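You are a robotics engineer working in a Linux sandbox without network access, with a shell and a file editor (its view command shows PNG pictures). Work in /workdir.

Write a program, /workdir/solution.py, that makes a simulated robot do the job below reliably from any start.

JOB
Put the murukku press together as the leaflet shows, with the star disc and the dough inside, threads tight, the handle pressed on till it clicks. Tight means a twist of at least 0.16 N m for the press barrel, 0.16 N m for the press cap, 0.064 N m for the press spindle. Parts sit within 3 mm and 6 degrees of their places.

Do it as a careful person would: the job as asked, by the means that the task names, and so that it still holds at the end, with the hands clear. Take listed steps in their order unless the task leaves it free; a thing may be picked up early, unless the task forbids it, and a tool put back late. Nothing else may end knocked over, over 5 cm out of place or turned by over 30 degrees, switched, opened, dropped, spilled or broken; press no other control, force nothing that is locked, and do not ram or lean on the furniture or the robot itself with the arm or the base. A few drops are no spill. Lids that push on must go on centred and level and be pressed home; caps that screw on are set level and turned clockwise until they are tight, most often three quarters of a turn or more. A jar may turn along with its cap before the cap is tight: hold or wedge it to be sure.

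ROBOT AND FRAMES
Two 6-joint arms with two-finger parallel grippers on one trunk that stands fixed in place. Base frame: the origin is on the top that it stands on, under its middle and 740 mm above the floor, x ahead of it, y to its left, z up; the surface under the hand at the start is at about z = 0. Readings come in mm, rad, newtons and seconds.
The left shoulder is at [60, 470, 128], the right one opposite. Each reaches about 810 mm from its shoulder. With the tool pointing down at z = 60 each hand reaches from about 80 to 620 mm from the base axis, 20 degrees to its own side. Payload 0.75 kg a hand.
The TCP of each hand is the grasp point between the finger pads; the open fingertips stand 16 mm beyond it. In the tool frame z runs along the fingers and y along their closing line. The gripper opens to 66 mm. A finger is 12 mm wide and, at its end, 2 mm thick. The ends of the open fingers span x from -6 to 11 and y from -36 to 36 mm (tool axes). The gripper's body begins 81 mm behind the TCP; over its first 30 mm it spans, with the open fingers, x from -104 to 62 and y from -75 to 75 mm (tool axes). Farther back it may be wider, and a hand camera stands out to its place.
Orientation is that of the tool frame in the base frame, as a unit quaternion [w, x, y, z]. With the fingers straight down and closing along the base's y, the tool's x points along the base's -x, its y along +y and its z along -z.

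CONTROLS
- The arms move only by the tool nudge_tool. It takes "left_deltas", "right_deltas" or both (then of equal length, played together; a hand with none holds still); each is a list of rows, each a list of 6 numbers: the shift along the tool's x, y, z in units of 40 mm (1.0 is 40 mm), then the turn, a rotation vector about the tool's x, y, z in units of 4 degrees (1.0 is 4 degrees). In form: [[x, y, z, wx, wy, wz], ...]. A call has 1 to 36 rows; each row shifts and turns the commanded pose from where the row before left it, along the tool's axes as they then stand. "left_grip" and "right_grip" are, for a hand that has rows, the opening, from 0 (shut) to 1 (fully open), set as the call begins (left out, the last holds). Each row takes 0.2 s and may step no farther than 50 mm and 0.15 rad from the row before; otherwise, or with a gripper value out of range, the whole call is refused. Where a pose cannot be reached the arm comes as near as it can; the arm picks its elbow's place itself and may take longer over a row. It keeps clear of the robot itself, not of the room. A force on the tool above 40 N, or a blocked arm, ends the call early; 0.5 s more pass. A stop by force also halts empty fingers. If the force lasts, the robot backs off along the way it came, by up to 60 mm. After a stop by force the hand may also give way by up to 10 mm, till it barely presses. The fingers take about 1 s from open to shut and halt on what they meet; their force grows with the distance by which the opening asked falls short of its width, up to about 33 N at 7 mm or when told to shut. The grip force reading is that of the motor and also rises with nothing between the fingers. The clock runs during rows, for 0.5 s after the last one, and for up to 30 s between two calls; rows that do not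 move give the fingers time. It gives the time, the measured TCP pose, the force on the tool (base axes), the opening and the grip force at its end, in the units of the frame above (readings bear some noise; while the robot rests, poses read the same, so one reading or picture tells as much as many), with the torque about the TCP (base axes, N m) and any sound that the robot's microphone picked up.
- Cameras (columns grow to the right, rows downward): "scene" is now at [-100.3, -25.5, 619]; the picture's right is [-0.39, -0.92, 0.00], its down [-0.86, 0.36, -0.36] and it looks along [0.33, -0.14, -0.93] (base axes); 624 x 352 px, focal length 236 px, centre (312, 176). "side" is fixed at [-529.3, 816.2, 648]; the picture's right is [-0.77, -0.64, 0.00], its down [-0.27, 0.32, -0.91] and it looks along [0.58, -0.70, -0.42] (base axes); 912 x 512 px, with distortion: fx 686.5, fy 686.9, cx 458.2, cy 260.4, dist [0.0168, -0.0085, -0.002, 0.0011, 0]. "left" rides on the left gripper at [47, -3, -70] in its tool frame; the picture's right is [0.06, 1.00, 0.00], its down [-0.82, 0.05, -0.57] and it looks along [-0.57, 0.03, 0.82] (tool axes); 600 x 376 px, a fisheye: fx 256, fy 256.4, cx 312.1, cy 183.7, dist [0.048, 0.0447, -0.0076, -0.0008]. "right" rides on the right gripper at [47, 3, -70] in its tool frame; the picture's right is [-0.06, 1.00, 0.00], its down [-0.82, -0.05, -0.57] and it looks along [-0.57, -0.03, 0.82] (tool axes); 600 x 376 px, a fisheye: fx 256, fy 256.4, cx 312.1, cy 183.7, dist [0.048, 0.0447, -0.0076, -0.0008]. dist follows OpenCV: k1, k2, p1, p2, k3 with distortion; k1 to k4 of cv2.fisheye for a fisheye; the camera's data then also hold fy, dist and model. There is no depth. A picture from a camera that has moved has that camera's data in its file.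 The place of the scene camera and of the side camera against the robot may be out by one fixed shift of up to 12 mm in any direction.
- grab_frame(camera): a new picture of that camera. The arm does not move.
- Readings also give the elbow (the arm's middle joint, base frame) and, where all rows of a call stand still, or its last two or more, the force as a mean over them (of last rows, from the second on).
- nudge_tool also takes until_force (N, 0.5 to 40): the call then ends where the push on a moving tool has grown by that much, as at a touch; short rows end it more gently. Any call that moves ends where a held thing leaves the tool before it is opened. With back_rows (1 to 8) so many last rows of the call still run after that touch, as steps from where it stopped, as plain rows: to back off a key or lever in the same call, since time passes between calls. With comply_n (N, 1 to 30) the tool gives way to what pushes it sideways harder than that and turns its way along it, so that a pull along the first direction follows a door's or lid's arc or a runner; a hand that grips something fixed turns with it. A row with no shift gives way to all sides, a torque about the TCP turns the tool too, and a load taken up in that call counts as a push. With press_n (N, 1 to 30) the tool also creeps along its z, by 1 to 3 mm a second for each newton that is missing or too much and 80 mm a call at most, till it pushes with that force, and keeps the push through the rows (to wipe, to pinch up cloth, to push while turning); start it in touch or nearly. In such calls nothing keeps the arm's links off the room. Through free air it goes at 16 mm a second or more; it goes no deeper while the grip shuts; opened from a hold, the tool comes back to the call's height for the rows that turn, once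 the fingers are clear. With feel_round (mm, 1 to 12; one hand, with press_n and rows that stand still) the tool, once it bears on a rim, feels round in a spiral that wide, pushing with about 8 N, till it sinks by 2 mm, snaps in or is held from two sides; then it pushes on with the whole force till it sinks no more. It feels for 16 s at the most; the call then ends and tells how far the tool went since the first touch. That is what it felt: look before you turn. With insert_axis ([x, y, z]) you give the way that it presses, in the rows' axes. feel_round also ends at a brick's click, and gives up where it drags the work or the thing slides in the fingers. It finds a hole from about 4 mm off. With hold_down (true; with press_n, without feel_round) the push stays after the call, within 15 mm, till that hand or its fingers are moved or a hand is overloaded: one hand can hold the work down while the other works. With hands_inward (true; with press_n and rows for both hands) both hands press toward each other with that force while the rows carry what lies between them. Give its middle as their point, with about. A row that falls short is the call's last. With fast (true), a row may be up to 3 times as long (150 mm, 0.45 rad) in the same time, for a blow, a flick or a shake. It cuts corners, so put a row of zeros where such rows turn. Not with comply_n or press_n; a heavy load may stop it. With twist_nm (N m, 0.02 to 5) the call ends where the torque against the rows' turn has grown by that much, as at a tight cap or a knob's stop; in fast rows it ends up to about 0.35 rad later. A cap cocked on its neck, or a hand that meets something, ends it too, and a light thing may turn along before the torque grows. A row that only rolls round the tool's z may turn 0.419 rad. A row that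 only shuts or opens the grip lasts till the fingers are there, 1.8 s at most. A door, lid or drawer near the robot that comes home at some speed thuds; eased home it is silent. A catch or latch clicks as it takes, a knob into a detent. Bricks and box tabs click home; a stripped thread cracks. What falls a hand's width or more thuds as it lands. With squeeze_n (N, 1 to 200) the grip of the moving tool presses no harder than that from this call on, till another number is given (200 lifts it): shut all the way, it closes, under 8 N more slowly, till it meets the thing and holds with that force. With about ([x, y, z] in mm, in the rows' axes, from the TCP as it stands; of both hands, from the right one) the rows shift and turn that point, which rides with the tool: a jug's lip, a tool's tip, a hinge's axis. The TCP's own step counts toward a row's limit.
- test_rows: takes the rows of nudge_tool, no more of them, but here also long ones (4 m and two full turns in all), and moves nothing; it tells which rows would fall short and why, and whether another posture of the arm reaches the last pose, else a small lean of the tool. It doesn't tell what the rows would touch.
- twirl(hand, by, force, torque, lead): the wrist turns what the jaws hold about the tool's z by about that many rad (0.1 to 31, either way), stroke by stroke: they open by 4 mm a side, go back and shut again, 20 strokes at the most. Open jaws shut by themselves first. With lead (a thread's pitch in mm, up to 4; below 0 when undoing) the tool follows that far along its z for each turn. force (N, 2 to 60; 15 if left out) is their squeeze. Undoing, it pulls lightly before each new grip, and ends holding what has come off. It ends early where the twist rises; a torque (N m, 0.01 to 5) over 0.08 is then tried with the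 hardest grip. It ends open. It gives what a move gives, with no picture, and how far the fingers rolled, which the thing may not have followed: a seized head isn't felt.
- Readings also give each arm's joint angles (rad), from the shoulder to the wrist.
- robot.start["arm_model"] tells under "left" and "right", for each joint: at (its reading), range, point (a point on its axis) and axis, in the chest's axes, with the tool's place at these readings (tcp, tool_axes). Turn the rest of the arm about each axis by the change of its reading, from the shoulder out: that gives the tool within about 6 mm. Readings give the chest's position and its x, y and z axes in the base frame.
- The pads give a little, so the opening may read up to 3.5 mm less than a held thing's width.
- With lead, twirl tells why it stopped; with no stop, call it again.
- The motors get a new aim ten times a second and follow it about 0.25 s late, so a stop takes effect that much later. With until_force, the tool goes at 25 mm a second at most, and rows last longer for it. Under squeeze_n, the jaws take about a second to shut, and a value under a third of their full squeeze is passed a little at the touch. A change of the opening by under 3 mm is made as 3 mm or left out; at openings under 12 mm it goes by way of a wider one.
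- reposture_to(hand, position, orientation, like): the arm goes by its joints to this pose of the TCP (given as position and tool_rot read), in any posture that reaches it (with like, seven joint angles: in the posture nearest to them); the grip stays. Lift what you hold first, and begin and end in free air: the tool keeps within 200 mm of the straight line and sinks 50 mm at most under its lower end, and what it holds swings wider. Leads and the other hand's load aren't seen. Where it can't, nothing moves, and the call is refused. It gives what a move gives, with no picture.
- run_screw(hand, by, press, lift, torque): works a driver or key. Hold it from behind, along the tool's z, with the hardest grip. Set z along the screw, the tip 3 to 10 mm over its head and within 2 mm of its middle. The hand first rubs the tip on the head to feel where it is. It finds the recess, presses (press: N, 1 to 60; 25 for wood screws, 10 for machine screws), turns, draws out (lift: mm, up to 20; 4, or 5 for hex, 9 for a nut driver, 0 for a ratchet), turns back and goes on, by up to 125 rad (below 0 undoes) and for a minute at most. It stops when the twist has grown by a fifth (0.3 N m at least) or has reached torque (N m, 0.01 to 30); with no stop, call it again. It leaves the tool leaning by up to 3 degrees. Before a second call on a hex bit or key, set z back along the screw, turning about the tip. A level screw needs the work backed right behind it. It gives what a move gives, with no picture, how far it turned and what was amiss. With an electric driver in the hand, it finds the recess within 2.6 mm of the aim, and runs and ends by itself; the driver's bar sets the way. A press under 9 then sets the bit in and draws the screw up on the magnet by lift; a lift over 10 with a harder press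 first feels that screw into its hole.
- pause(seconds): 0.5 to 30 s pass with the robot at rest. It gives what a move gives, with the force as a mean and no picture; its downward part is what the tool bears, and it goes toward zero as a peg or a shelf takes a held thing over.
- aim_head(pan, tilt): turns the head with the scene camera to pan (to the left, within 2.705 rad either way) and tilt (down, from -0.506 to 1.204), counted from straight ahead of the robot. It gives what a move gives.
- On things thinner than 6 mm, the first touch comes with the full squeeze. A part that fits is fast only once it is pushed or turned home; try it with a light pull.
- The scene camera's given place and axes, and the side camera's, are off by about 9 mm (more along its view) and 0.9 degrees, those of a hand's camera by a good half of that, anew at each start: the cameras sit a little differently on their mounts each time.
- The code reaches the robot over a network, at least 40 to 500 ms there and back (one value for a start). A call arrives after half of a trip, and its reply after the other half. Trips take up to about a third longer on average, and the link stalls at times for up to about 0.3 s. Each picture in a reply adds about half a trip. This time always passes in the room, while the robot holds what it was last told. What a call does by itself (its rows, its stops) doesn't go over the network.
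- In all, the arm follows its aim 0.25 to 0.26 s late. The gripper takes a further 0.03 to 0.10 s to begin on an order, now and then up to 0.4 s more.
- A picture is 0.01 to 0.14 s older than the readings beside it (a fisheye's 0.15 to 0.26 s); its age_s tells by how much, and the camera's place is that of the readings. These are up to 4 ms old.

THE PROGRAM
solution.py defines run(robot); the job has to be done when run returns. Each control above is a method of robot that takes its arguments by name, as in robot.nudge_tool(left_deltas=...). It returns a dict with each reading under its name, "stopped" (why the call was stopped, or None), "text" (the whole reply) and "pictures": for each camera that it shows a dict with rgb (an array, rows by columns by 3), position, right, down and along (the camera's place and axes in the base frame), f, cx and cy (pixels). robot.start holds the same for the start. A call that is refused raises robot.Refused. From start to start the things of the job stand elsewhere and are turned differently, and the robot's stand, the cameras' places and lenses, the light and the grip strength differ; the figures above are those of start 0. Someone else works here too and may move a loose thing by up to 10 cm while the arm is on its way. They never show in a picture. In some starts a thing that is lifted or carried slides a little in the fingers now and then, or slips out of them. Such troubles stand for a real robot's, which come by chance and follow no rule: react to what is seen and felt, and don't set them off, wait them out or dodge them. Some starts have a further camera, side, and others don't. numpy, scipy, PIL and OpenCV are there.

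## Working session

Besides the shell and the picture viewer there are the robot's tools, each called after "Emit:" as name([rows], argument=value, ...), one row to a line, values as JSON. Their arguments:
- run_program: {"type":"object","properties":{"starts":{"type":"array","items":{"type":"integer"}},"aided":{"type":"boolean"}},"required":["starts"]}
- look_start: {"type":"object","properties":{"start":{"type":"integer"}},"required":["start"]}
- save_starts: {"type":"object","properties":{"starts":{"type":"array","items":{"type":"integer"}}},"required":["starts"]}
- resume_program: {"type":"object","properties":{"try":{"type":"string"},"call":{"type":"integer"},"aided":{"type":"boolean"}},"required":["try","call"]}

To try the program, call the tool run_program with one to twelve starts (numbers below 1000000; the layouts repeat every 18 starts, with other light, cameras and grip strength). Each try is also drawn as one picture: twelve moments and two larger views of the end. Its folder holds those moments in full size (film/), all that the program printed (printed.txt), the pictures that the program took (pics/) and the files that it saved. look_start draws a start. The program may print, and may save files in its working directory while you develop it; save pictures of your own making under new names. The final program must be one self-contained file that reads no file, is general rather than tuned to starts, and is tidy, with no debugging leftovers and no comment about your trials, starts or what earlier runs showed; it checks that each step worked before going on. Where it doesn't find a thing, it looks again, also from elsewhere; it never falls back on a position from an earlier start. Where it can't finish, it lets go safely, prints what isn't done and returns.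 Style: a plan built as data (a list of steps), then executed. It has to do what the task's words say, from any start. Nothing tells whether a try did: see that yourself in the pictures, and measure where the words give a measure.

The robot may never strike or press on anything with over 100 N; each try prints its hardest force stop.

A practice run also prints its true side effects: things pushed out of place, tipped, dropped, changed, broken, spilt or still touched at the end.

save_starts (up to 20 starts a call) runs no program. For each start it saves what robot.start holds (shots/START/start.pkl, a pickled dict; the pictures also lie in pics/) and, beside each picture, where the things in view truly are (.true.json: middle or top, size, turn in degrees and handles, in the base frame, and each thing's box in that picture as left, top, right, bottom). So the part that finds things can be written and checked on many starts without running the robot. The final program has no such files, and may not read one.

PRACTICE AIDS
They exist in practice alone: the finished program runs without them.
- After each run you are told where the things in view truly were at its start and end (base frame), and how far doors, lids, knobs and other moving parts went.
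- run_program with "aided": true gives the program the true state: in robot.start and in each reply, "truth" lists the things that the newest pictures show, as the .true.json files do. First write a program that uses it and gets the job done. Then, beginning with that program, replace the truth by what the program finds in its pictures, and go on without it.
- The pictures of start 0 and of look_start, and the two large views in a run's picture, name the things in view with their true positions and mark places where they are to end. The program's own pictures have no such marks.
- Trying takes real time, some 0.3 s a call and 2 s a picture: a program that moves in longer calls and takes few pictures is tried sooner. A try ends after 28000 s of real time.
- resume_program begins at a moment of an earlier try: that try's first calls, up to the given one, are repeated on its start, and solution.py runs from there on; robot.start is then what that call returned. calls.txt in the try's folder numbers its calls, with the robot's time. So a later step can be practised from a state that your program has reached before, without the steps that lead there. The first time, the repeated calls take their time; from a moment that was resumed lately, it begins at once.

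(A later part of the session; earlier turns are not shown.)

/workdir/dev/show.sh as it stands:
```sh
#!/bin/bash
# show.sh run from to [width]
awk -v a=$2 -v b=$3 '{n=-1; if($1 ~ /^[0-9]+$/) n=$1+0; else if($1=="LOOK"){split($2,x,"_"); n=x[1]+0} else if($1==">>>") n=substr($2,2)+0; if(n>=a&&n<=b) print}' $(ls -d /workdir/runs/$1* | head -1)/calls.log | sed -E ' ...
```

```bash
cd /workdir && cat dev/lib.py && cat dev/hook.py && cat dev/d2.py && ls runs/068_start84 | head -30 && dev/show.sh 068_start84 22 56 170
```

```text
import glob,sys,pickle,json,time
for _f in sorted(glob.glob('/workdir/src/*.py')): exec(compile(open(_f).read(),_f,'exec'))
np.set_printoptions(precision=2,suppress=True,linewidth=170)
TN={'press foot ring':'ring','star disc':'disc','roll of dough':'dough','press piston':'piston','press barrel':'barrel','press cap':'cap','press spindle':'spindle','press handle':'handle','steel saucer':'saucer','spindle holder':'spindle holder','disc holder':'disc holder','murukku press leaflet':'leaflet'}
def truth(T):
    o={}
    for t in T:
        if t['name'] in TN:
            n=TN[t['name']]; p=np.array([*t['centre'][:2],t['foot_top_z'][0]]); y=t['yaw']*DEG
            if n=='leaflet': y+=np.pi/2; p=p-82*heading(y)
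            o[n]=upright(p,y)
    return o
def start_truth(st):
    return truth([t for f in glob.glob(f'/workdir/shots/{st}/pics/*.true.json') for t in json.load(open(f))['things']])
def draw(W,pic,sights=None,scale=2,patches=False):
    im=cv2.resize((255*(pic.rgb[...,::-1]/255.)**.75).astype(np.uint8),None,fx=scale,fy=scale,interpolation=cv2.INTER_CUBIC)
    for s in (W.sights if sights is None else sights):
        v=s.camera.pose.inv()@s.thing.pose
        for u in pic.project(v@s.X): cv2.circle(im,tuple(np.round((u+.5)*scale-.5).astype(int)),1,(0,255,0),-1)
        if patches:
            for k,(m,p) in enumerate(s.patches):
                for u in pic.project(v@p): cv2.circle(im,tuple(np.round((u+.5)*scale-.5).astype(int)),1,[(0,0,255),(255,0,255),(255,255,0),(0,255,255)][k%4],-1)
    return im
_h=open('/workdir/dev/hook.py').read(); exec(_h[:_h.index('REC=None')])
def look(run,n):
    """world before the fit, the picture, and the truth of that call"""
    d=sorted(glob.glob(f'/workdir/runs/{run}*'))[0]; W,pic,things=load(glob.glob(f'{d}/looks/{int(n):03d}_*.pkl')[0])
    p=Picture.__new__(Picture); p.__dict__.update(pic.__dict__)
    im=p.rgb.astype(np.float32); r,g,b=np.moveaxis(cv2.GaussianBlur(im,(0,0),0.7),2,0)
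    p.tones=np.dstack([(r+g+b)/3,r-b,g-(r+b)/2]); p.colour=np.dstack([np.log((r+4)/(g+4)),np.log((b+4)/(g+4)),np.log(g+4)])-p.table_colour
    return W,p
def looks(run):
    d=sorted(glob.glob(f'/workdir/runs/{run}*'))[0]; return sorted((int(f.split('/')[-1].split('_')[0]),f.split('_')[-1][:-4]) for f in glob.glob(d+'/looks/*.pkl'))
def polar(W,pic,pose,z,r0,r1,ppm=20):
    """plane z of a thing, unwrapped; the angle begins at the side away from the camera"""
    cam=W.camera(pic).pose; e=pose.local(cam.p); a=np.arctan2(e[1],e[0])+np.pi+np.linspace(0,2*np.pi,720)
    r=np.arange(r0,r1,1/ppm)[:,None]; X=np.stack([r*np.cos(a),r*np.sin(a),0*r*a+z],-1)
    im=pic.sample(pic.rgb[...,::-1].copy(),pic.project(cam.local(pose@X)),cv2.INTER_CUBIC).copy()
    for k in range(int(np.ceil(r0)),int(r1)+1):
        y=int((k-r0)*ppm); im[y:y+1,::12]=(0,255,0); cv2.putText(im,str(k),(2,y+4),0,.35,(0,255,255),1)
    return im
Thing.fallen=False

class _Robot:
    start=None
def job_at(run,n):
    W,p=look(run,n); j=Job.__new__(Job); j.world=W; j.robot=_Robot(); j.arms={s:Arm(j.robot,W,s) for s in SIDE}
    j.left,j.right,j.ring=j.arms['left'],j.arms['right'],W['ring']; j.wedged=None; j.turned={}; j.origins={}; j.pictures={p.camera:p}
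    return j
import io as _io, os as _os, pickle as _pk, time as _time, traceback as _tb, builtins as _bi
_TN={'press foot ring':'ring','star disc':'disc','roll of dough':'dough','press piston':'piston','press barrel':'barrel','press cap':'cap','press spindle':'spindle','press handle':'handle','steel saucer':'saucer','spindle holder':'spindle holder','disc holder':'disc holder'}
np.set_printoptions(precision=1,suppress=True,linewidth=200)
class _P(_pk.Pickler):
    def persistent_id(s,o):
        if isinstance(o,type) and globals().get(o.__name__) is o: return ('c',o.__name__)
        if isinstance(o,Squashed): return ('q',float(o.scale[1]))
        if o is ASKEW: return ('c','ASKEW')
        if isinstance(o,Toppled): return ('t',next((k,toppled(k).index(o)) for k in LANDINGS if o.solids is SHAPES[k].solids))
        if isinstance(o,Shape): return ('s',next((k for k,v in SHAPES.items() if v is o),None))
        if isinstance(o,Sight): return ('s',None)
        if isinstance(o,Recorder): return ('r',0)
class _U(_pk.Unpickler):
    def persistent_load(s,i): return globals()[i[1].replace('ON_EDGE','ASKEW')] if i[0]=='c' else SHAPES.get(i[1]) if i[0]=='s' else Squashed(SHAPES['dough'],i[1]) if i[0]=='q' else (toppled(i[1])[0] if isinstance(i[1],str) else toppled(i[1][0])[i[1][1]]) if i[0]=='t' else s.robot
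def dump(o,f):
    with open(f,'wb') as h: _P(h).dump(o)
def load(f,robot=None):
    u=_U(open(f,'rb')); u.robot=robot; return u.load()
class Recorder:
    def __init__(s,robot): s.real=robot; s.start=robot.start; s.Refused=robot.Refused; s.n=0; s.t=0; s.truth={}; s.log=open('calls.log','w'); s.note(robot.start); s.calls=[]
    def note(s,r):
        T=r.get('truth') or []
        for t in (T['things'] if isinstance(T,dict) else T):
            if t['name'] in _TN: s.truth[_TN[t['name']]]=(s.n,t)
        if all(k in s.truth and s.truth[k][0]==s.n for k in ('dough','ring')):
            d=(np.array(s.truth['dough'][1]['centre'])-s.truth['ring'][1]['centre'])[:2]
            if norm(d)<8 and s.truth['dough'][1]['centre'][2]<46: s.log.write(f"DD {s.n} {d[0]:.0f},{d[1]:.0f}\n")
    def __getattr__(s,name):
        def f(**k):
            try: r=getattr(s.real,name)(**k)
            except s.Refused as e: s.log.write(f'REFUSED {name} {e}\n'); raise
            s.n+=1; s.note(r); a={kk:(len(v) if 'deltas' in kk else np.round(v,2).tolist() if isinstance(v,(list,float)) else v) for kk,v in k.items()}
            h=k.get('hand') or ('left' if 'left_deltas' in k else 'right'); s.t=r.get('time_s') or s.t
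            keep={kk:v for kk,v in r.items() if kk not in('pictures','text','truth')}; s.calls.append((s.n,name,k,keep))
            known=('time_s','chest','head pan','left_','right_','left joints','right joints')
            extra=' | '.join(l for l in r['text'].split('\n') if l and not l.startswith(known)) if name!='grab_frame' else ''
            if name!='grab_frame':
                s.log.write(f"{s.n} {name[:5]} {str(a).replace('_deltas','').replace(chr(39),'')} t={r.get('time_s')} "+' '.join(f"{kk[0]}={r.get(h+'_'+kk)}".replace(', ',',') for kk in ('position','force','torque','width','gripper_force') if h+'_'+kk in r)+f" {extra}\n"); s.log.flush()
            return r
        return f
REC=None
_SIGHTS={}; _MATCH={}
_ee=Sight.edge_evidence
def _ee2(self,reach): _SIGHTS[self.thing.name]=self; return _ee(self,reach)
Sight.edge_evidence=_ee2
_se=Sight.search
def _se2(self,c=None):
    r=_se(self,c); _MATCH.setdefault(self.thing.name,[]).append((r[1],self.coverage)); return r
Sight.search=_se2
def _short(n): return n[:4]+'H'*('holder' in n)
_update=World.update
def _logged_update(self,picture,sought=()):
    if REC is None: return _update(self,picture,sought)
    _os.makedirs('looks',exist_ok=True); name=f'looks/{REC.n:03d}_{picture.camera}'
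    maps,picture.maps=picture.maps,{}
    t,c=picture.tones,picture.colour; picture.tones=picture.colour=None
    dump((self,picture,[t.name for t in sought]),name+'.pkl'); picture.maps,picture.tones,picture.colour=maps,t,c
    _SIGHTS.clear(); _MATCH.clear(); was={t:t.own for t in self.known()}
    cam=self.camera(picture); before=cam.pose; found=_update(self,picture,sought); d=before.step_to(cam.pose)
    im=cv2.resize((255*(picture.rgb[...,::-1]/255.)**.8).astype(np.uint8),None,fx=2,fy=2,interpolation=cv2.INTER_CUBIC)
    o=[]
    for t in found:
        s=_SIGHTS[t.name]
        for u in picture.project((cam.pose.inv()@t.pose)@s.X): cv2.circle(im,tuple(int(v) for v in np.round(u*2+.5)),1,(0,255,0),-1)
        n,T=REC.truth.get(t.name,(-1,None)); e=''
        if n==REC.n and 'holder' not in t.name and t.name!='saucer': e='['+','.join(f'{v:.1f}' for v in t.pose@(T['size'][2]/2*EZ)-T['centre'])+']'
        mv=was[t].step_to(t.own); big=norm(mv[:3])>4 or norm(mv[3:])>3*DEG
        o.append(f"{_short(t.name)}:{s.fitting:.2f}{e}"+(f"MOVED{mv[:3].round().astype(int).tolist()}{(mv[3:]/DEG).round().astype(int).tolist()}".replace(' ','') if big else ''))
    cv2.imwrite(name+'.jpg',im)
    miss=[f"{_short(n)}(m{m[-1][0]:.2f},c{m[-1][1]:.1f}{',f%.2f'%_SIGHTS[n].fitting if n in _SIGHTS else ''}){'!'*self[n].missed}" for n,m in _MATCH.items() if n in self.things and self[n] not in found]
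    REC.log.write(f"   LOOK {name[6:]} d={norm(d[:3]):.1f}/{norm(d[3:])/DEG:.1f} {' '.join(o)}{' MISS '+' '.join(miss) if miss else ''}\n"); REC.log.flush()
    return found
World.update=_logged_update
def note(*a):
    REC.log.write(f'>>> @{REC.n} '+' '.join(map(str,a))+'\n'); REC.log.flush()
def say(*a):
    _bi.print(f'@{REC.n}',*[x if "Traceback" in str(x) or "File" in str(x) or "TEST" in str(x) else str(x)[:90] for x in a]); note(*a)
print=say
def ty(*names): return ' '.join(f"{n[:4]}@{REC.truth[n][0]} {[int(v) for v in REC.truth[n][1]['centre'][:2]]} yaw{REC.truth[n][1]['yaw']:.0f} z{REC.truth[n][1]['foot_top_z'][0]:.0f} t{REC.truth[n][1]['tilt']}" for n in names if n in REC.truth)
def _traced(name):
    f=getattr(Job,name)
    def g(self,*a,**k):
        r=f(self,*a,**k); W=self.world
        t=next((W[x] if isinstance(x,str) else x for x in a if isinstance(x,(str,Thing))),None)
        e=f"{t.name} est{self.in_press(t).p} t{t.pose.tilt/DEG:.1f} y{self.in_press(t).yaw/DEG:.0f} turned={self.turned.get(t,0):.2f}" if t else ''
        note(name,e,'|',ty(*dict.fromkeys([t.name if t else 'ring','ring']))); return r
    setattr(Job,name,g)
for _n in ('make_room','pick_up','examine','fetch','bring','inspect','set_on','grip_in_press','stroke','tighten','press_home','take_off'):
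    _traced(_n)
_so=Job.star_offset
def _so2(self,p):
    r=_so(self,p); note('star',None if r is None else r[:2],ty('disc','ring')); return r
Job.star_offset=_so2
_do=Job.dough_offset
def _do2(self):
    r=_do(self); T=REC.truth; note('DOUGH',r[:2],'%.1f'%norm(r),'true',(np.array(T['dough'][1]['centre'])-T['barrel'][1]['centre'])[:2] if T else ''); return r
Job.dough_offset=_do2
def _loud(f):
    def g(*a,**k):
        try: return f(*a,**k)
        except Failed as e:
            if f.__name__=='recover': note('RECOVER FAILED',e)
            raise
        except Exception: say(_tb.format_exc()[-500:]); raise
    return g
PLAN[:]=[(t,_loud(f),*a) for t,f,*a in PLAN]; Job.recover=_loud(Job.recover)
_carry_out=carry_out
def carry_out(job,title,*a):
    pics,job.pictures=job.pictures,{}; dump((job,[s[0] for s in PLAN].index(title)),f'state_{REC.n}.pkl'); job.pictures=pics; note('STEP',title,f't={REC.t} cpu={_time.process_time():.0f}')
    return _carry_out(job,title,*a)
_run=run
RESUME=None
def run(robot):
    global REC
    REC=robot=Recorder(robot)
    try:
        if RESUME:
            job,first=load(RESUME,robot); REC.n=int(RESUME.split('_')[-1][:-4])
            for step in PLAN[first:]:
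                if not carry_out(job,*step): job.give_up(); say('GAVE UP'); break
        else: _run(robot)
        note('END',f't={REC.t} cpu={_time.process_time():.0f}')
    except Exception:
        say(_tb.format_exc()[-700:])
    finally:
        _pk.dump(REC.calls,open('calls.pkl','wb'))
# practice only: let chosen parts go once on their first way, to exercise the recovery
DROP=['barrel','dough','cap','spindle','handle','disc','piston']
_drive=Arm.drive; _bring=Job.bring; _armed=[]
def _bring2(self,arm,thing):
    if thing.name in DROP: DROP.remove(thing.name); _armed.append(arm)
    return _bring(self,arm,thing)
def _drive2(self,path,free=True):
    if self not in _armed or len(path)<8: return _drive(self,path,free)
    _armed.clear(); rng=np.random.default_rng(int(abs(self.links.read[0])*1e5)); k=int(rng.uniform(.1,.5)*len(path)); t=self.hand.held
    _drive(self,path[:k+1],False); q=self.links.read; self.hand.held=None
    self.send([self.command+(path[k+1]-q)*s for s in (.4,.8,1,1)],**{self.side+'_grip':1.0})
    self.hand.held,self.hand.held_width=t,np.inf
    raise Failed(f'TEST DROP {t.name} from {t.pose.p.round()}')
Job.bring=_bring2; Arm.drive=_drive2
calls.log
calls.pkl
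calls.txt
film
film.png
looks
pics
printed.txt
solution.py
state_0.pkl
state_12.pkl
  L022_left d=0.3/0.1 disc:0.99[0.3,3.4,-0.6] pist:0.93[-4.5,1.6,-0.7]
23 {left: 9} t=48.4 p=[18.5,218.6,35.4] f=[0.0,1.0,0.4] w=66.0 g=0.0 
24 {left: 5} t=50.0 p=[17.6,220.9,35.6] f=[0.6,0.7,0.2] w=66.0 g=0.0 
  L025_left d=0.4/0.1 disc:0.93[0.5,3.4,-0.6]
26 {left: 1, left_grip: 0.0, sq: 15} t=52.2 p=[17.7,220.9,35.6] f=[0.1,0.0,0.3] w=47.1 g=15.4 
27 {left: 2} t=53.3 p=[17.7,220.9,35.6] f=[1.1,0.5,0.7] w=46.8 g=16.4 
28 {left: 14} t=56.3 p=[16.2,222.9,84.7] f=[-0.5,-0.1,-1.8] w=19.5 g=0.0 stopped in row 9 (left hand): the held thing left the tool; the commanded pose is now the measure
>>> @28 lay the star disc into the ring: the disc slipped out of the left hand
29 {left: 1, left_grip: 1.0, sq: 200} t=57.8 p=[16.5,221.5,85.6] f=[-0.6,-1.0,1.1] w=66.0 g=0.0 
30 {left: 2} t=58.9 p=[16.5,221.5,85.6] f=[0.4,-2.2,0.2] w=66.0 g=0.0 
  L031_scene d=0.3/0.0 cap:0.74[-5.9,-0.7,-0.1] hand:0.97[-3.8,-2.1,-0.1] barr:0.70[1.7,1.2,-0.6] pist:0.98[-4.3,1.6,-0.7] disc:0.81[127.9,-231.0,-22.0]MOVED[128,-232,-22
32 {left: 1, left_grip: 1.0, sq: 200} t=61.0 p=[16.5,221.5,85.6] f=[-0.7,-0.4,-0.4] w=66.0 g=0.0 
33 {left: 2} t=62.0 p=[16.5,221.5,85.6] f=[-0.1,-1.4,1.2] w=66.0 g=0.1 
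34 {left: 22} t=67.2 p=[145.4,-10.3,97.9] f=[-0.5,1.6,0.5] w=66.0 g=0.1 
  L035_left d=1.4/0.1 spin:0.90[-2.6,-1.4,-0.3] hand:0.95[-4.1,-1.4,-0.0] cap:0.78[-6.1,0.1,-0.2] MISS disc(m0.64,c1.0)! ring(m0.53,c0.6)
36 {left: 1, left_grip: 1.0, sq: 200} t=69.4 p=[145.7,-10.4,97.9] f=[0.3,0.1,0.2] w=66.0 g=0.1 
37 {left: 2} t=70.4 p=[145.7,-10.4,97.9] f=[1.5,-0.6,-0.1] w=66.0 g=0.0 
38 {left: 7} t=72.5 p=[175.2,-34.5,94.1] f=[-1.2,5.6,-0.4] w=66.0 g=0.0 
  L039_left d=0.8/0.1 disc:0.97[163.4,-258.6,13.5]MOVED[5,0,7][7,-8,0] spin:0.94[-2.8,-1.1,-0.4] hand:0.94[-4.3,-1.1,-0.1] MISS ring(m0.54,c0.6)!
>>> @39 examine disc est[51.3 21.7 28.9] t18.6 y56 turned=0.00 | disc@39 [7, 213] yaw-89 z26 t0 ring@39 [174, -56] yaw-53 z0 t0
40 {left: 11} t=76.9 p=[133.5,-12.4,64.3] f=[0.6,-2.8,-0.6] w=66.0 g=0.1 
  L041_left d=0.6/0.2 ring:0.84[-1.3,0.3,0.1]MOVED[46,-36,0][0,0,0] hand:0.88[-4.4,-0.9,-0.1]
>>> @41 star None disc@41 [7, 213] yaw-89 z26 t0 ring@41 [174, -56] yaw-53 z0 t0
42 {left: 15} t=81.3 p=[183.8,-45.2,68.4] f=[0.6,-3.6,1.0] w=66.0 g=0.0 
  L043_left d=0.9/0.2 ring:0.86[-1.6,0.3,0.1]
>>> @43 star None disc@43 [7, 213] yaw-89 z26 t0 ring@43 [174, -56] yaw-53 z0 t0
  L044_scene d=0.6/0.0 cap:0.77[-6.3,0.6,-0.2] hand:0.96[-4.5,-0.9,-0.1] pist:0.97[-4.5,2.4,-0.7] doug:0.92[2.1,1.8,-0.0] spin:0.92[-3.0,-1.0,-0.6] ring:0.88[-1.4,0.2,0.1
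  L045_scene d=0.4/0.0 cap:0.79[-6.2,0.6,-0.2] hand:0.96[-4.4,-0.8,-0.1] pist:0.98[-4.5,2.4,-0.7] doug:0.91[2.1,1.8,-0.0] spin:0.92[-3.0,-0.9,-0.5] ring:0.84[-1.3,0.2,0.1
46 {left: 14} t=87.6 p=[181.7,-47.0,158.7] f=[0.7,-0.5,-0.8] w=66.0 g=0.0 
  L047_left d=0.6/0.2 disc:0.94[161.1,-262.2,23.8]MOVED[-4,6,27][-1,-4,0] spin:0.87[-3.1,-0.6,-0.6] ring:0.98[-1.1,0.3,0.1] hand:0.93[-4.4,-0.6,-0.1]
48 {left: 1, left_grip: 1.0, sq: 200} t=89.9 p=[181.8,-47.2,158.7] f=[-0.2,-3.4,1.6] w=66.0 g=0.1 
49 {left: 2} t=90.9 p=[181.8,-47.2,158.7] f=[0.3,-2.8,0.5] w=66.0 g=0.0 
50 {left: 8} t=93.2 p=[177.0,-40.1,96.5] f=[0.4,-2.7,-0.7] w=66.0 g=0.1 
  L051_left d=0.9/0.2 disc:0.45[160.7,-262.0,22.7]MOVED[0,0,-1][-3,-1,0] spin:0.88[-3.2,-0.5,-0.6] ring:0.76[-1.4,0.3,0.1] hand:0.86[-4.5,-0.5,-0.2]
>>> @51 examine disc est[-8.5  0.3 38.2] t3.3 y56 turned=0.00 | disc@51 [7, 213] yaw-89 z26 t0 ring@51 [174, -56] yaw-53 z0 t0
52 {left: 1, left_grip: 1.0, sq: 200} t=96.0 p=[177.0,-40.1,96.5] f=[0.3,-1.9,-0.3] w=66.0 g=0.0 
53 {left: 2} t=97.0 p=[177.0,-40.1,96.5] f=[0.9,-3.1,0.3] w=66.0 g=0.0 
54 {left: 15} t=100.7 p=[182.5,-39.1,151.3] f=[-0.8,2.3,-1.0] w=66.0 g=0.0 
  L055_left d=0.8/0.2 disc:0.84[159.9,-266.5,22.4]MOVED[-1,-5,11][2,5,0] hand:0.98[-4.5,-0.4,-0.2] ring:0.99[-1.3,0.4,0.1]
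56 {left: 7} t=103.3 p=[184.4,-47.6,106.2] f=[-0.7,2.0,-0.8] w=66.0 g=0.1 
```

```bash
cd /workdir && cat src/40_belief.py
```

```text
# ---------------------------------------------------------------------------------------------
# Estimation
# ---------------------------------------------------------------------------------------------

def spread(across, height=None, tilt=0.0, yaw=None):
    """Standard deviations of a pose, from mm and degrees."""
    height, yaw = across if height is None else height, tilt if yaw is None else yaw
    return np.array([across, across, height, tilt * DEG, tilt * DEG, yaw * DEG])


class Belief:
    """Mean and covariance of all that is estimated. It also serves as the frame of the table."""

    pose = Pose()

    def __init__(self):
        self.x, self.P = np.zeros(0), np.zeros((0, 0))

    def add(self, sigma):
        self.x = np.r_[self.x, np.zeros(len(sigma))]
        self.P = block_diag(self.P, np.diag(np.square(sigma)))
        return slice(len(self.x) - len(sigma), len(self.x))

    def jacobian(self):
        return np.zeros((6, len(self.x)))

    def update(self, evidence, prior=None):
        """Kalman step from a prior; each item is (Jacobian, information, gradient) at the present mean."""
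        x, P = prior or (self.x, self.P)
        information, pull = np.zeros_like(P), np.zeros_like(x)
        for J, N, gradient in evidence:
            information += J.T @ N @ J
            pull += J.T @ (N @ J @ (self.x - x) - gradient)
        P = np.linalg.solve(np.eye(len(x)) + P @ information, P)
        self.x, self.P = x + P @ pull, (P + P.T) / 2


class Frame:
    """An estimated pose: a small correction of a base pose, in the axes of a parent frame."""

    def __init__(self, belief, base=None, sigma=np.zeros(6), parent=None):
        self.belief, self.block = belief, belief.add(sigma)
        self.base, self.parent = base, parent or belief

    @property
    def own(self):
        return self.base.moved(self.belief.x[self.block])

    @property
    def pose(self):
        return self.parent.pose @ self.own

    def jacobian(self):
        J, parent = self.parent.jacobian(), self.parent.pose
        J[:, self.block] += twists(parent @ self.own.p, parent.R)
        return J

    def relative(self, other):
        """Jacobian of this frame's motion against another, in this frame's axes."""
        pose = self.pose
        return np.linalg.solve(twists(pose.p, pose.R), self.jacobian() - other.jacobian())

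    def fade(self, keep, sigma):
        belief = self.belief
        belief.x[self.block] *= keep
        belief.P[self.block] *= keep
        belief.P[:, self.block] *= keep
        belief.P[self.block, self.block] += np.diag(np.square(sigma))

    def put(self, base, sigma, parent=None):
        self.base, self.parent = base, parent or self.belief
        self.fade(0, sigma)

    def loosen(self, sigma, about=(0, 0, 0)):
        """Add doubt in this frame's axes; the turns are about its point given by about."""
        self.doubt(twists(np.array(about, float)) * sigma)

    def doubt(self, steps):
        """Add independent doubts, one for each column of steps in this frame's axes."""
        G = np.kron(np.eye(2), self.own.R) @ steps
        self.belief.P[self.block, self.block] += G @ G.T

    def attach(self, parent):
        """Hang this frame on another one without changing what is known of it."""
        belief, pose = self.belief, self.pose
        F = np.eye(len(belief.x))
        F[self.block] = np.linalg.solve(twists(pose.p, parent.pose.R), self.jacobian() - parent.jacobian())
        belief.P = F @ belief.P @ F.T
        belief.x[self.block] = 0
        self.base, self.parent = parent.pose.inv() @ pose, parent

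    def observe(self, other, pose, steps):
        """Take in that this frame has the given pose in the other, but for doubts given as for doubt."""
        error = (other.pose @ pose).step_to(self.pose).reshape(2, 3) @ self.pose.R
        N = np.linalg.inv(steps @ steps.T)
        self.belief.update([(self.relative(other), N, N @ error.ravel())])


class Thing(Frame):
    def __init__(self, belief, name, shape):
        super().__init__(belief)
        self.name, self.shape = name, shape
        self.as_found = True    # what lies round it still looks as its shape tells
        self.enclosed = False   # shut away in the press
        self.missed = False     # the last picture of its place did not show it
        self.fallen = False     # it may lie anyhow

    @property
    def top(self):
        return self.pose @ (self.shape.height * EZ)

    @property
    def middle(self):
        return self.pose @ self.shape.middle

    def unsettle(self, across, turn=0):
        """Add the doubt that it may have been pushed along the table."""
        self.fade(1, spread(across, 0, 0, turn * bool(self.shape.period)))


class Sight:
    """What one picture should show of one thing. Points are in the thing's axes."""

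    def __init__(self, thing, picture, camera, blockers, shape=None, pose=None):
        self.thing, self.picture, self.camera = thing, picture, camera
        shape, pose = shape or thing.shape, pose or thing.pose
        self.view = camera.pose.inv() @ pose
        eye = self.view.inv().p
        self.pixel = norm(eye - shape.middle) / picture.focal[0]
        outlines = [outline(eye, 3 * self.pixel) for outline in shape.outlines] + [(np.zeros((0, 3)),) * 2]
        X, T = (np.vstack(part) for part in zip(*outlines))
        patches = shape.patches if thing.as_found else shape.own
        points = np.vstack([X] + [p for _, p in patches])
        seen = picture.shows(picture.project(self.view @ points))
        if seen.any():
            seen &= ~shape.cuts(points, eye[None])
            # What lies round a toppled thing tells nothing where another thing shows behind it.
            around = np.concatenate([np.zeros(len(X), bool)] + [np.full(len(p), m.startswith("~")) for m, p in patches])
            for other, at in blockers:
                if other is not shape:
                    into = at.inv() @ pose
                    ends, start = into @ points, (into @ eye)[None]
                    seen &= ~other.cuts(ends, start, 5 if thing.fallen else 0.3)
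                    if around.any():
                        seen &= ~(around & other.cuts(ends + 60 * unit(ends - start), start))
        seen_X, *seen_patches = np.split(seen, np.cumsum([len(X)] + [len(p) for _, p in patches])[:-1])
        self.patches = [(m, p[s]) for (m, p), s in zip(patches, seen_patches) if s.sum() >= 3]
        self.coverage = np.concatenate(seen_patches[:max(len(shape.own), 1)]).mean()
        outward = unit(np.cross(X - eye, T)) * self.pixel
        free = [~shape.cuts(2 * (X + d * outward) - eye, eye[None], 0) for d in (0.8, 3, -3)]
        seen_X &= free[0] | ~(free[1] | free[2])
        self.X, self.T = X[seen_X], T[seen_X]
        self.fitting = 0.0

    @property
    def telling(self):
        return self.coverage > 0.25 and len(self.X) >= 10 and bool(self.patches)

    def _pixels(self, points, steps):
        turns = self.view.R @ Rotation.from_rotvec(steps[:, 3:]).as_matrix()
        return self.picture.project(points @ turns.transpose(0, 2, 1) + (self.view @ steps[:, :3])[:, None])

    def colour_match(self, steps):
        """From 0 to 1, for each of some steps away from the expected pose."""
        picture = self.picture
        shares = [picture.sample(picture.material(material), self._pixels(points, steps)).mean(1)
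                  for material, points in self.patches] or [np.zeros(len(steps))]
        return np.exp(np.log(0.05 + 0.95 * np.array(shares)).mean(0))

    def edge_match(self, steps, blur=1):
        if len(self.X) < 8:
            return np.zeros(len(steps))
        some = slice(None, None, 1 + len(self.X) // 70)
        x, y = self.picture.across(self.view @ self.X[some], self.T[some] @ self.view.R.T)[2].T
        grain = self.picture.sample(self.picture.grain(blur), self._pixels(self.X[some], steps))
        return np.clip(grain[..., 0] * (x * x - y * y) + grain[..., 1] * 2 * x * y, -0.2, 1).mean(1)

    def search(self, covariance=None):
        """The step that matches best within a covariance, or else within the belief, and its match."""
        if covariance is None:
            J = self.thing.relative(self.camera)
            covariance = J @ self.thing.belief.P @ J.T
        random = np.random.default_rng(0)
        values, axes = np.linalg.eigh(covariance)
        root = (axes * np.sqrt(np.maximum(values, 0))).T
        probes = self.patches[0][1]
        width = norm(norm(self._pixels(probes, root) - self._pixels(probes, 0 * root)).mean(1))
        best, scale = np.zeros((1, 6)), 1.4
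        while True:
            count = 900 if scale > 1 else 300
            draws = best[random.integers(len(best), size=count)] + scale * random.normal(size=(count, 6))
            draws = np.vstack([best, draws])
            blur = 1 if scale * width < 5 else 2 if scale * width < 12 else 4
            merit = (self.colour_match(draws @ root) + self.edge_match(draws @ root, blur)
                     - 0.006 * (draws ** 2).sum(1))
            best = draws[np.argsort(-merit)[:12]]
            if scale * width < 1.2:
                step = best[:1] @ root
                return step[0], (self.colour_match(step) + self.edge_match(step))[0]
            scale *= 0.55

    def _evidence(self, X, planes, weights, soft=np.inf):
        view = self.camera.pose.inv() @ self.thing.pose
        points, normals = view @ X, planes @ view.R
        gain = self.picture.focal[0] / norm(points)
        miss = (planes * points).sum(1) * gain
        weights = weights / (1 + (miss / soft) ** 2) ** 2
        A = np.c_[normals * gain[:, None], np.cross(X, normals) * gain[:, None], np.ones(len(X))]
        N, gradient = A.T @ (A * weights[:, None]), A.T @ (miss * weights)
        # Flaws of the shape and the edges' bias limit what a single picture can tell.
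        limit = np.eye(7) + N * np.r_[spread(0.15 * self.pixel + 0.05, tilt=0.3), 0.3] ** 2
        N, gradient = np.linalg.solve(limit, N), np.linalg.solve(limit, gradient)
        return (self.thing.relative(self.camera), N[:6, :6], gradient[:6]), miss

    def rough_evidence(self, step):
        """That the outline shows, within a few pixels, as it would after this step."""
        some, view = np.linspace(0, len(self.X) - 1, 24).astype(int), self.view @ Pose().moved(step)
        planes = unit(np.cross(view @ self.X[some], self.T[some] @ view.R.T))
        return self._evidence(self.X[some], planes, np.full(len(planes), 1 / 9))[0]

    def fitting_after(self, step):
        """The share of the outline that has an edge within a pixel after a step."""
        view = self.view @ Pose().moved(step)
        planes, weights = self.picture.edges(view @ self.X, self.T @ view.R.T, 2)
        return np.mean((abs((planes * unit(view @ self.X)).sum(1)) * self.picture.focal[0] < 1) * weights)

    def edge_evidence(self, reach):
        self.view = self.camera.pose.inv() @ self.thing.pose
        planes, weights = self.picture.edges(self.view @ self.X, self.T @ self.view.R.T, reach)
        evidence, miss = self._evidence(self.X, planes, weights, soft=0.7 * reach)
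        self.fitting = np.mean((abs(miss) < 1) * weights)
        return evidence
```

```bash
cd /workdir && python sheet.py 068_start84 31 39 47 51 -c 2 -s 0.7; cat sheet.py | head -30; sed -n '/^SHAPES/,/^}/p' src/30_shapes.py; sed -n '/^PARTS/,/^}/p' src/*.py
```

```text
#!/usr/bin/env python3
"""sheet.py run n1 n2 ... [-c cols] [-s scale] [-r]: montage of look overlays (or raw pictures) into v/a.png"""
import sys,glob,cv2,numpy as np
a=sys.argv[1:]; cols,sc,raw=3,.5,False
for f in('-c','-s'):
    if f in a:
        i=a.index(f); v=float(a[i+1]); del a[i:i+2]
        if f=='-c': cols=int(v)
        else: sc=v
run=sorted(glob.glob(f'/workdir/runs/{a[0]}*'))[0]; ims=[]
for n in a[1:]:
    n,_,box=n.partition('@'); f=glob.glob(f'{run}/looks/{int(n):03d}_*.jpg')[0]; im=cv2.imread(f)[:752,:1200]
    im=cv2.copyMakeBorder(im,0,752-im.shape[0],0,0,cv2.BORDER_CONSTANT)
    if box: x0,y0,x1,y1=[2*int(v) for v in box.split(',')]; im=im[y0:y1,x0:x1]
    im=cv2.resize(im,None,fx=sc,fy=sc,interpolation=cv2.INTER_AREA if sc<1 else cv2.INTER_CUBIC); cv2.putText(im,f.split('/')[-1][:-4],(4,14),0,.5,(0,255,255),1); ims.append(im)
h,w=max(i.shape[0] for i in ims),max(i.shape[1] for i in ims)
ims=[cv2.copyMakeBorder(i,0,h-i.shape[0],0,w-i.shape[1],cv2.BORDER_CONSTANT) for i in ims]
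ims+=[ims[0]*0]*(-len(ims)%cols)
cv2.imwrite('/workdir/v/a.png',np.vstack([np.hstack(ims[k:k+cols]) for k in range(0,len(ims),cols)]))
SHAPES = {
    "ring": Shape(
        15,
        [Tube(25.4, 30, 0, 12), Tube(28, 30, 12, 15), Tube(17.5, 30, 0, 4)]
        + [solid for turn in (Pose(), upright((0, 0, 0), np.pi)) for solid in (
            Box((30, -4, 0), (62, 4, 14), turn), Box((-25, -4, -10), (0, 4, 0), turn @ WING_SLOPE),
            Box((48, -4, 0), (62, 4, 20), turn))],
        [rim(30, 15), rim(30, 0), rim(17.5, 4, hole=True), wall(30, 1, 14),
         *chain(*WING_TOP), *chain(*half_turned(WING_TOP))],
        [("brass", circle(21, 4.4, 12), circle(28.8, 15.4), circle(30.4, 8)),
         ("brass", [(s * x, 0, z) for s in (1, -1) for x, z in ((38, 18), (45, 21), (52, 24), (57, 23))]),
         ("table|brass", circle(9, 2, 8)),
         ("table", lattice([-48, 48], [-16, 16], [8]), lattice([-16, 0, 16], [-39, 39], [6]))], period=np.pi),
    "disc": Shape(
        3, [Tube(0, 24.5, 0, 3)], [rim(24.5, 3), rim(24.5, 0)],
        [("yellow", circle(14, 3, 10), circle(20.5, 3)), ("table|wood|grey|dark", circle(30, 1))]),
    "barrel": Shape(
        105, [Tube(23.2, 25, 0, 91), Tube(23.2, 24.3, 91, 105)],
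        [rim(23.2, 105.2, hole=True), rim(24.3, 105.3), wall(25.1, 10, 88), rim(25, 0)],
        [("dark", circle(8, 105, 8), circle(17, 105, 14)), ("lit", circle(24, 105.4, 24)),
         ("cool", circle(24, 105.4)), ("lit", circle(33, 105))]),
    "dough": Shape(
        70, [Tube(0, 18.7, 4, 66), Tube(0, 14.9, 0, 70)],
        [rim(18.7, 66), rim(14.9, 70.3), rim(18.7, 4), wall(18.8, 5, 64)],
        [("dough", circle(6, 70.4, 6), circle(12, 70.4, 12)), ("dough|wood", circle(19.1, 45), circle(19.1, 20)),
         ("bright", circle(9, 72, 10)), ("cool", circle(27, 66), circle(30, 6))]),
    "piston": Shape(
        31, [Tube(0, 21, 0, 18), Tube(0, 7, 18, 31)], [rim(21, 18), rim(21, 0), wall(21, 1, 17), rim(7, 31)],
        [("red", circle(11, 18.4, 8), circle(17, 18.4, 14)), ("cool", circle(27, 15))]),
    "cap": Shape(
        26, [Tube(25.5, 28.5, 0, 15), Tube(4.5, 28.5, 12, 15), Tube(4.5, 10, 15, 23), Tube(7, 10, 23, 26)],
        [rim(28.5, 15), rim(28.8, 0), wall(28.8, 1, 14), rim(10, 26), rim(7, 26, hole=True)],
        [("brass", circle(24, 15.4)), ("brass", circle(14, 15.4, 12)), ("table|dark", circle(36, 12))]),
    "spindle": Shape(
        101, [Tube(0, 3.3, 0, 72.4), Tube(0, 10.8, 72.4, 87.2), Tube(0, 4, 87.2, 97), Tube(0, 2.7, 97, 101)],
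        [rim(10.8, 87.2), rim(10.8, 72.4), wall(11, 73, 86), wall(3.3, 3, 70), wall(4.1, 88, 96), rim(2.7, 101),
         rim(3.1, -0.1)],
        [("grey", circle(6.5, 87.6, 8), circle(9, 87.6, 12)), ("table|wood|brass", circle(15.5, 84))]),
    "handle": Shape(
        32, [Tube(0, 8.8, 0, 16)] + [solid for half in BAR for solid in (
            Tube(0, 7.4, 0, 50, half), Tube(0, 8.4, 0, 6, half), Tube(0, 8.5, 42, 50, half), Tube(0, 6, 50, 55, half))],
        [rim(8.9, 0), wall(8.9, 1, 11)] + [outline for half in BAR for outline in (
            wall(8.9, 0, 20, half, -1.6), wall(7.3, 20, 50, half, 1.6), wall(8.9, 50, 55, half, -2.9),
            rim(6, 55, frame=half))],
        [("brown", lattice([-36, -28, -20, -12, 12, 20, 28, 36], [-3, 3], [31.6])),
         ("brown", lattice([-50, -46, 46, 50], [-2, 2], [32.4])),
         ("table|wood|grey", lattice([-44, -28, 28, 44], [-15, 15], [24])),
         ("table|wood|grey", lattice([-63, 63], [-3, 3], [24]))], period=np.pi),
    "saucer": Shape(12, [Tube(0, 44, 0, 5), Tube(44, 54, 7, 8.5), Tube(54, 61.1, 10.5, 12)], [rim(61.1, 12)],
                    [("grey", circle(44, 9), circle(55, 12.4)), ("table", circle(69, 10))]),
    "disc holder": board(250, [Tube(0, 12, 10, 26, Pose((x, 0, 0))) for x in (-83, 0, 83)]
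                         + [Tube(0, 24.5, 26, 28.5, Pose((x, 0, 0))) for x in (-83, 83)]),
    "spindle holder": board(220, [Tube(4.5, 14, -2, 26, SOCKET), PEG]),
    "leaflet": Shape(
        0, [Box((0, -210, 0), (5, 210, 310), LEAFLET_FACE), Box((0, -210, 0), (190, 210, 4))], [],
        [("white", LEAFLET_FACE @ lattice([-1], np.linspace(-196, 196, 11), [14])),
         ("table", lattice([-14], np.linspace(-196, 196, 11), [0])),
         ("white", LEAFLET_FACE @ lattice([-1], [-196, 196], [14, 40, 70, 100])),
         ("table|dark", LEAFLET_FACE @ lattice([-1], [-228, 228], [10, 30, 55, 80]))], period=2 * np.pi),
}
PARTS = {
    "ring": Part("right", 19, 60, 200, 15, "", 0, 0, 0, 0),
    "disc": Part("left", 10, 49, 15, 18, "ring", 23, 23, 23, 4),
    "barrel": Part("left", 95, 50, 200, 15, "ring", 15, 13, 11, 7, 2, 0.25),
    "dough": Part("left", 72, 36, 4, 20, "barrel", 112, 108, 59, 7),
    "piston": Part("right", 36, 14, 25, 15, "barrel", 112, 108, 81, 77),
    "cap": Part("right", 18, 58, 200, 15, "barrel", 112, 109, 106, 102, 2, 0.25),
    "spindle": Part("right", 86, 22, 200, 40, "cap", 128, 123.3, 121, 109, 3, 0.11),
    "handle": Part("right", 24, 17, 200, 28, "spindle", 210, 205, 199, 197),
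}
```

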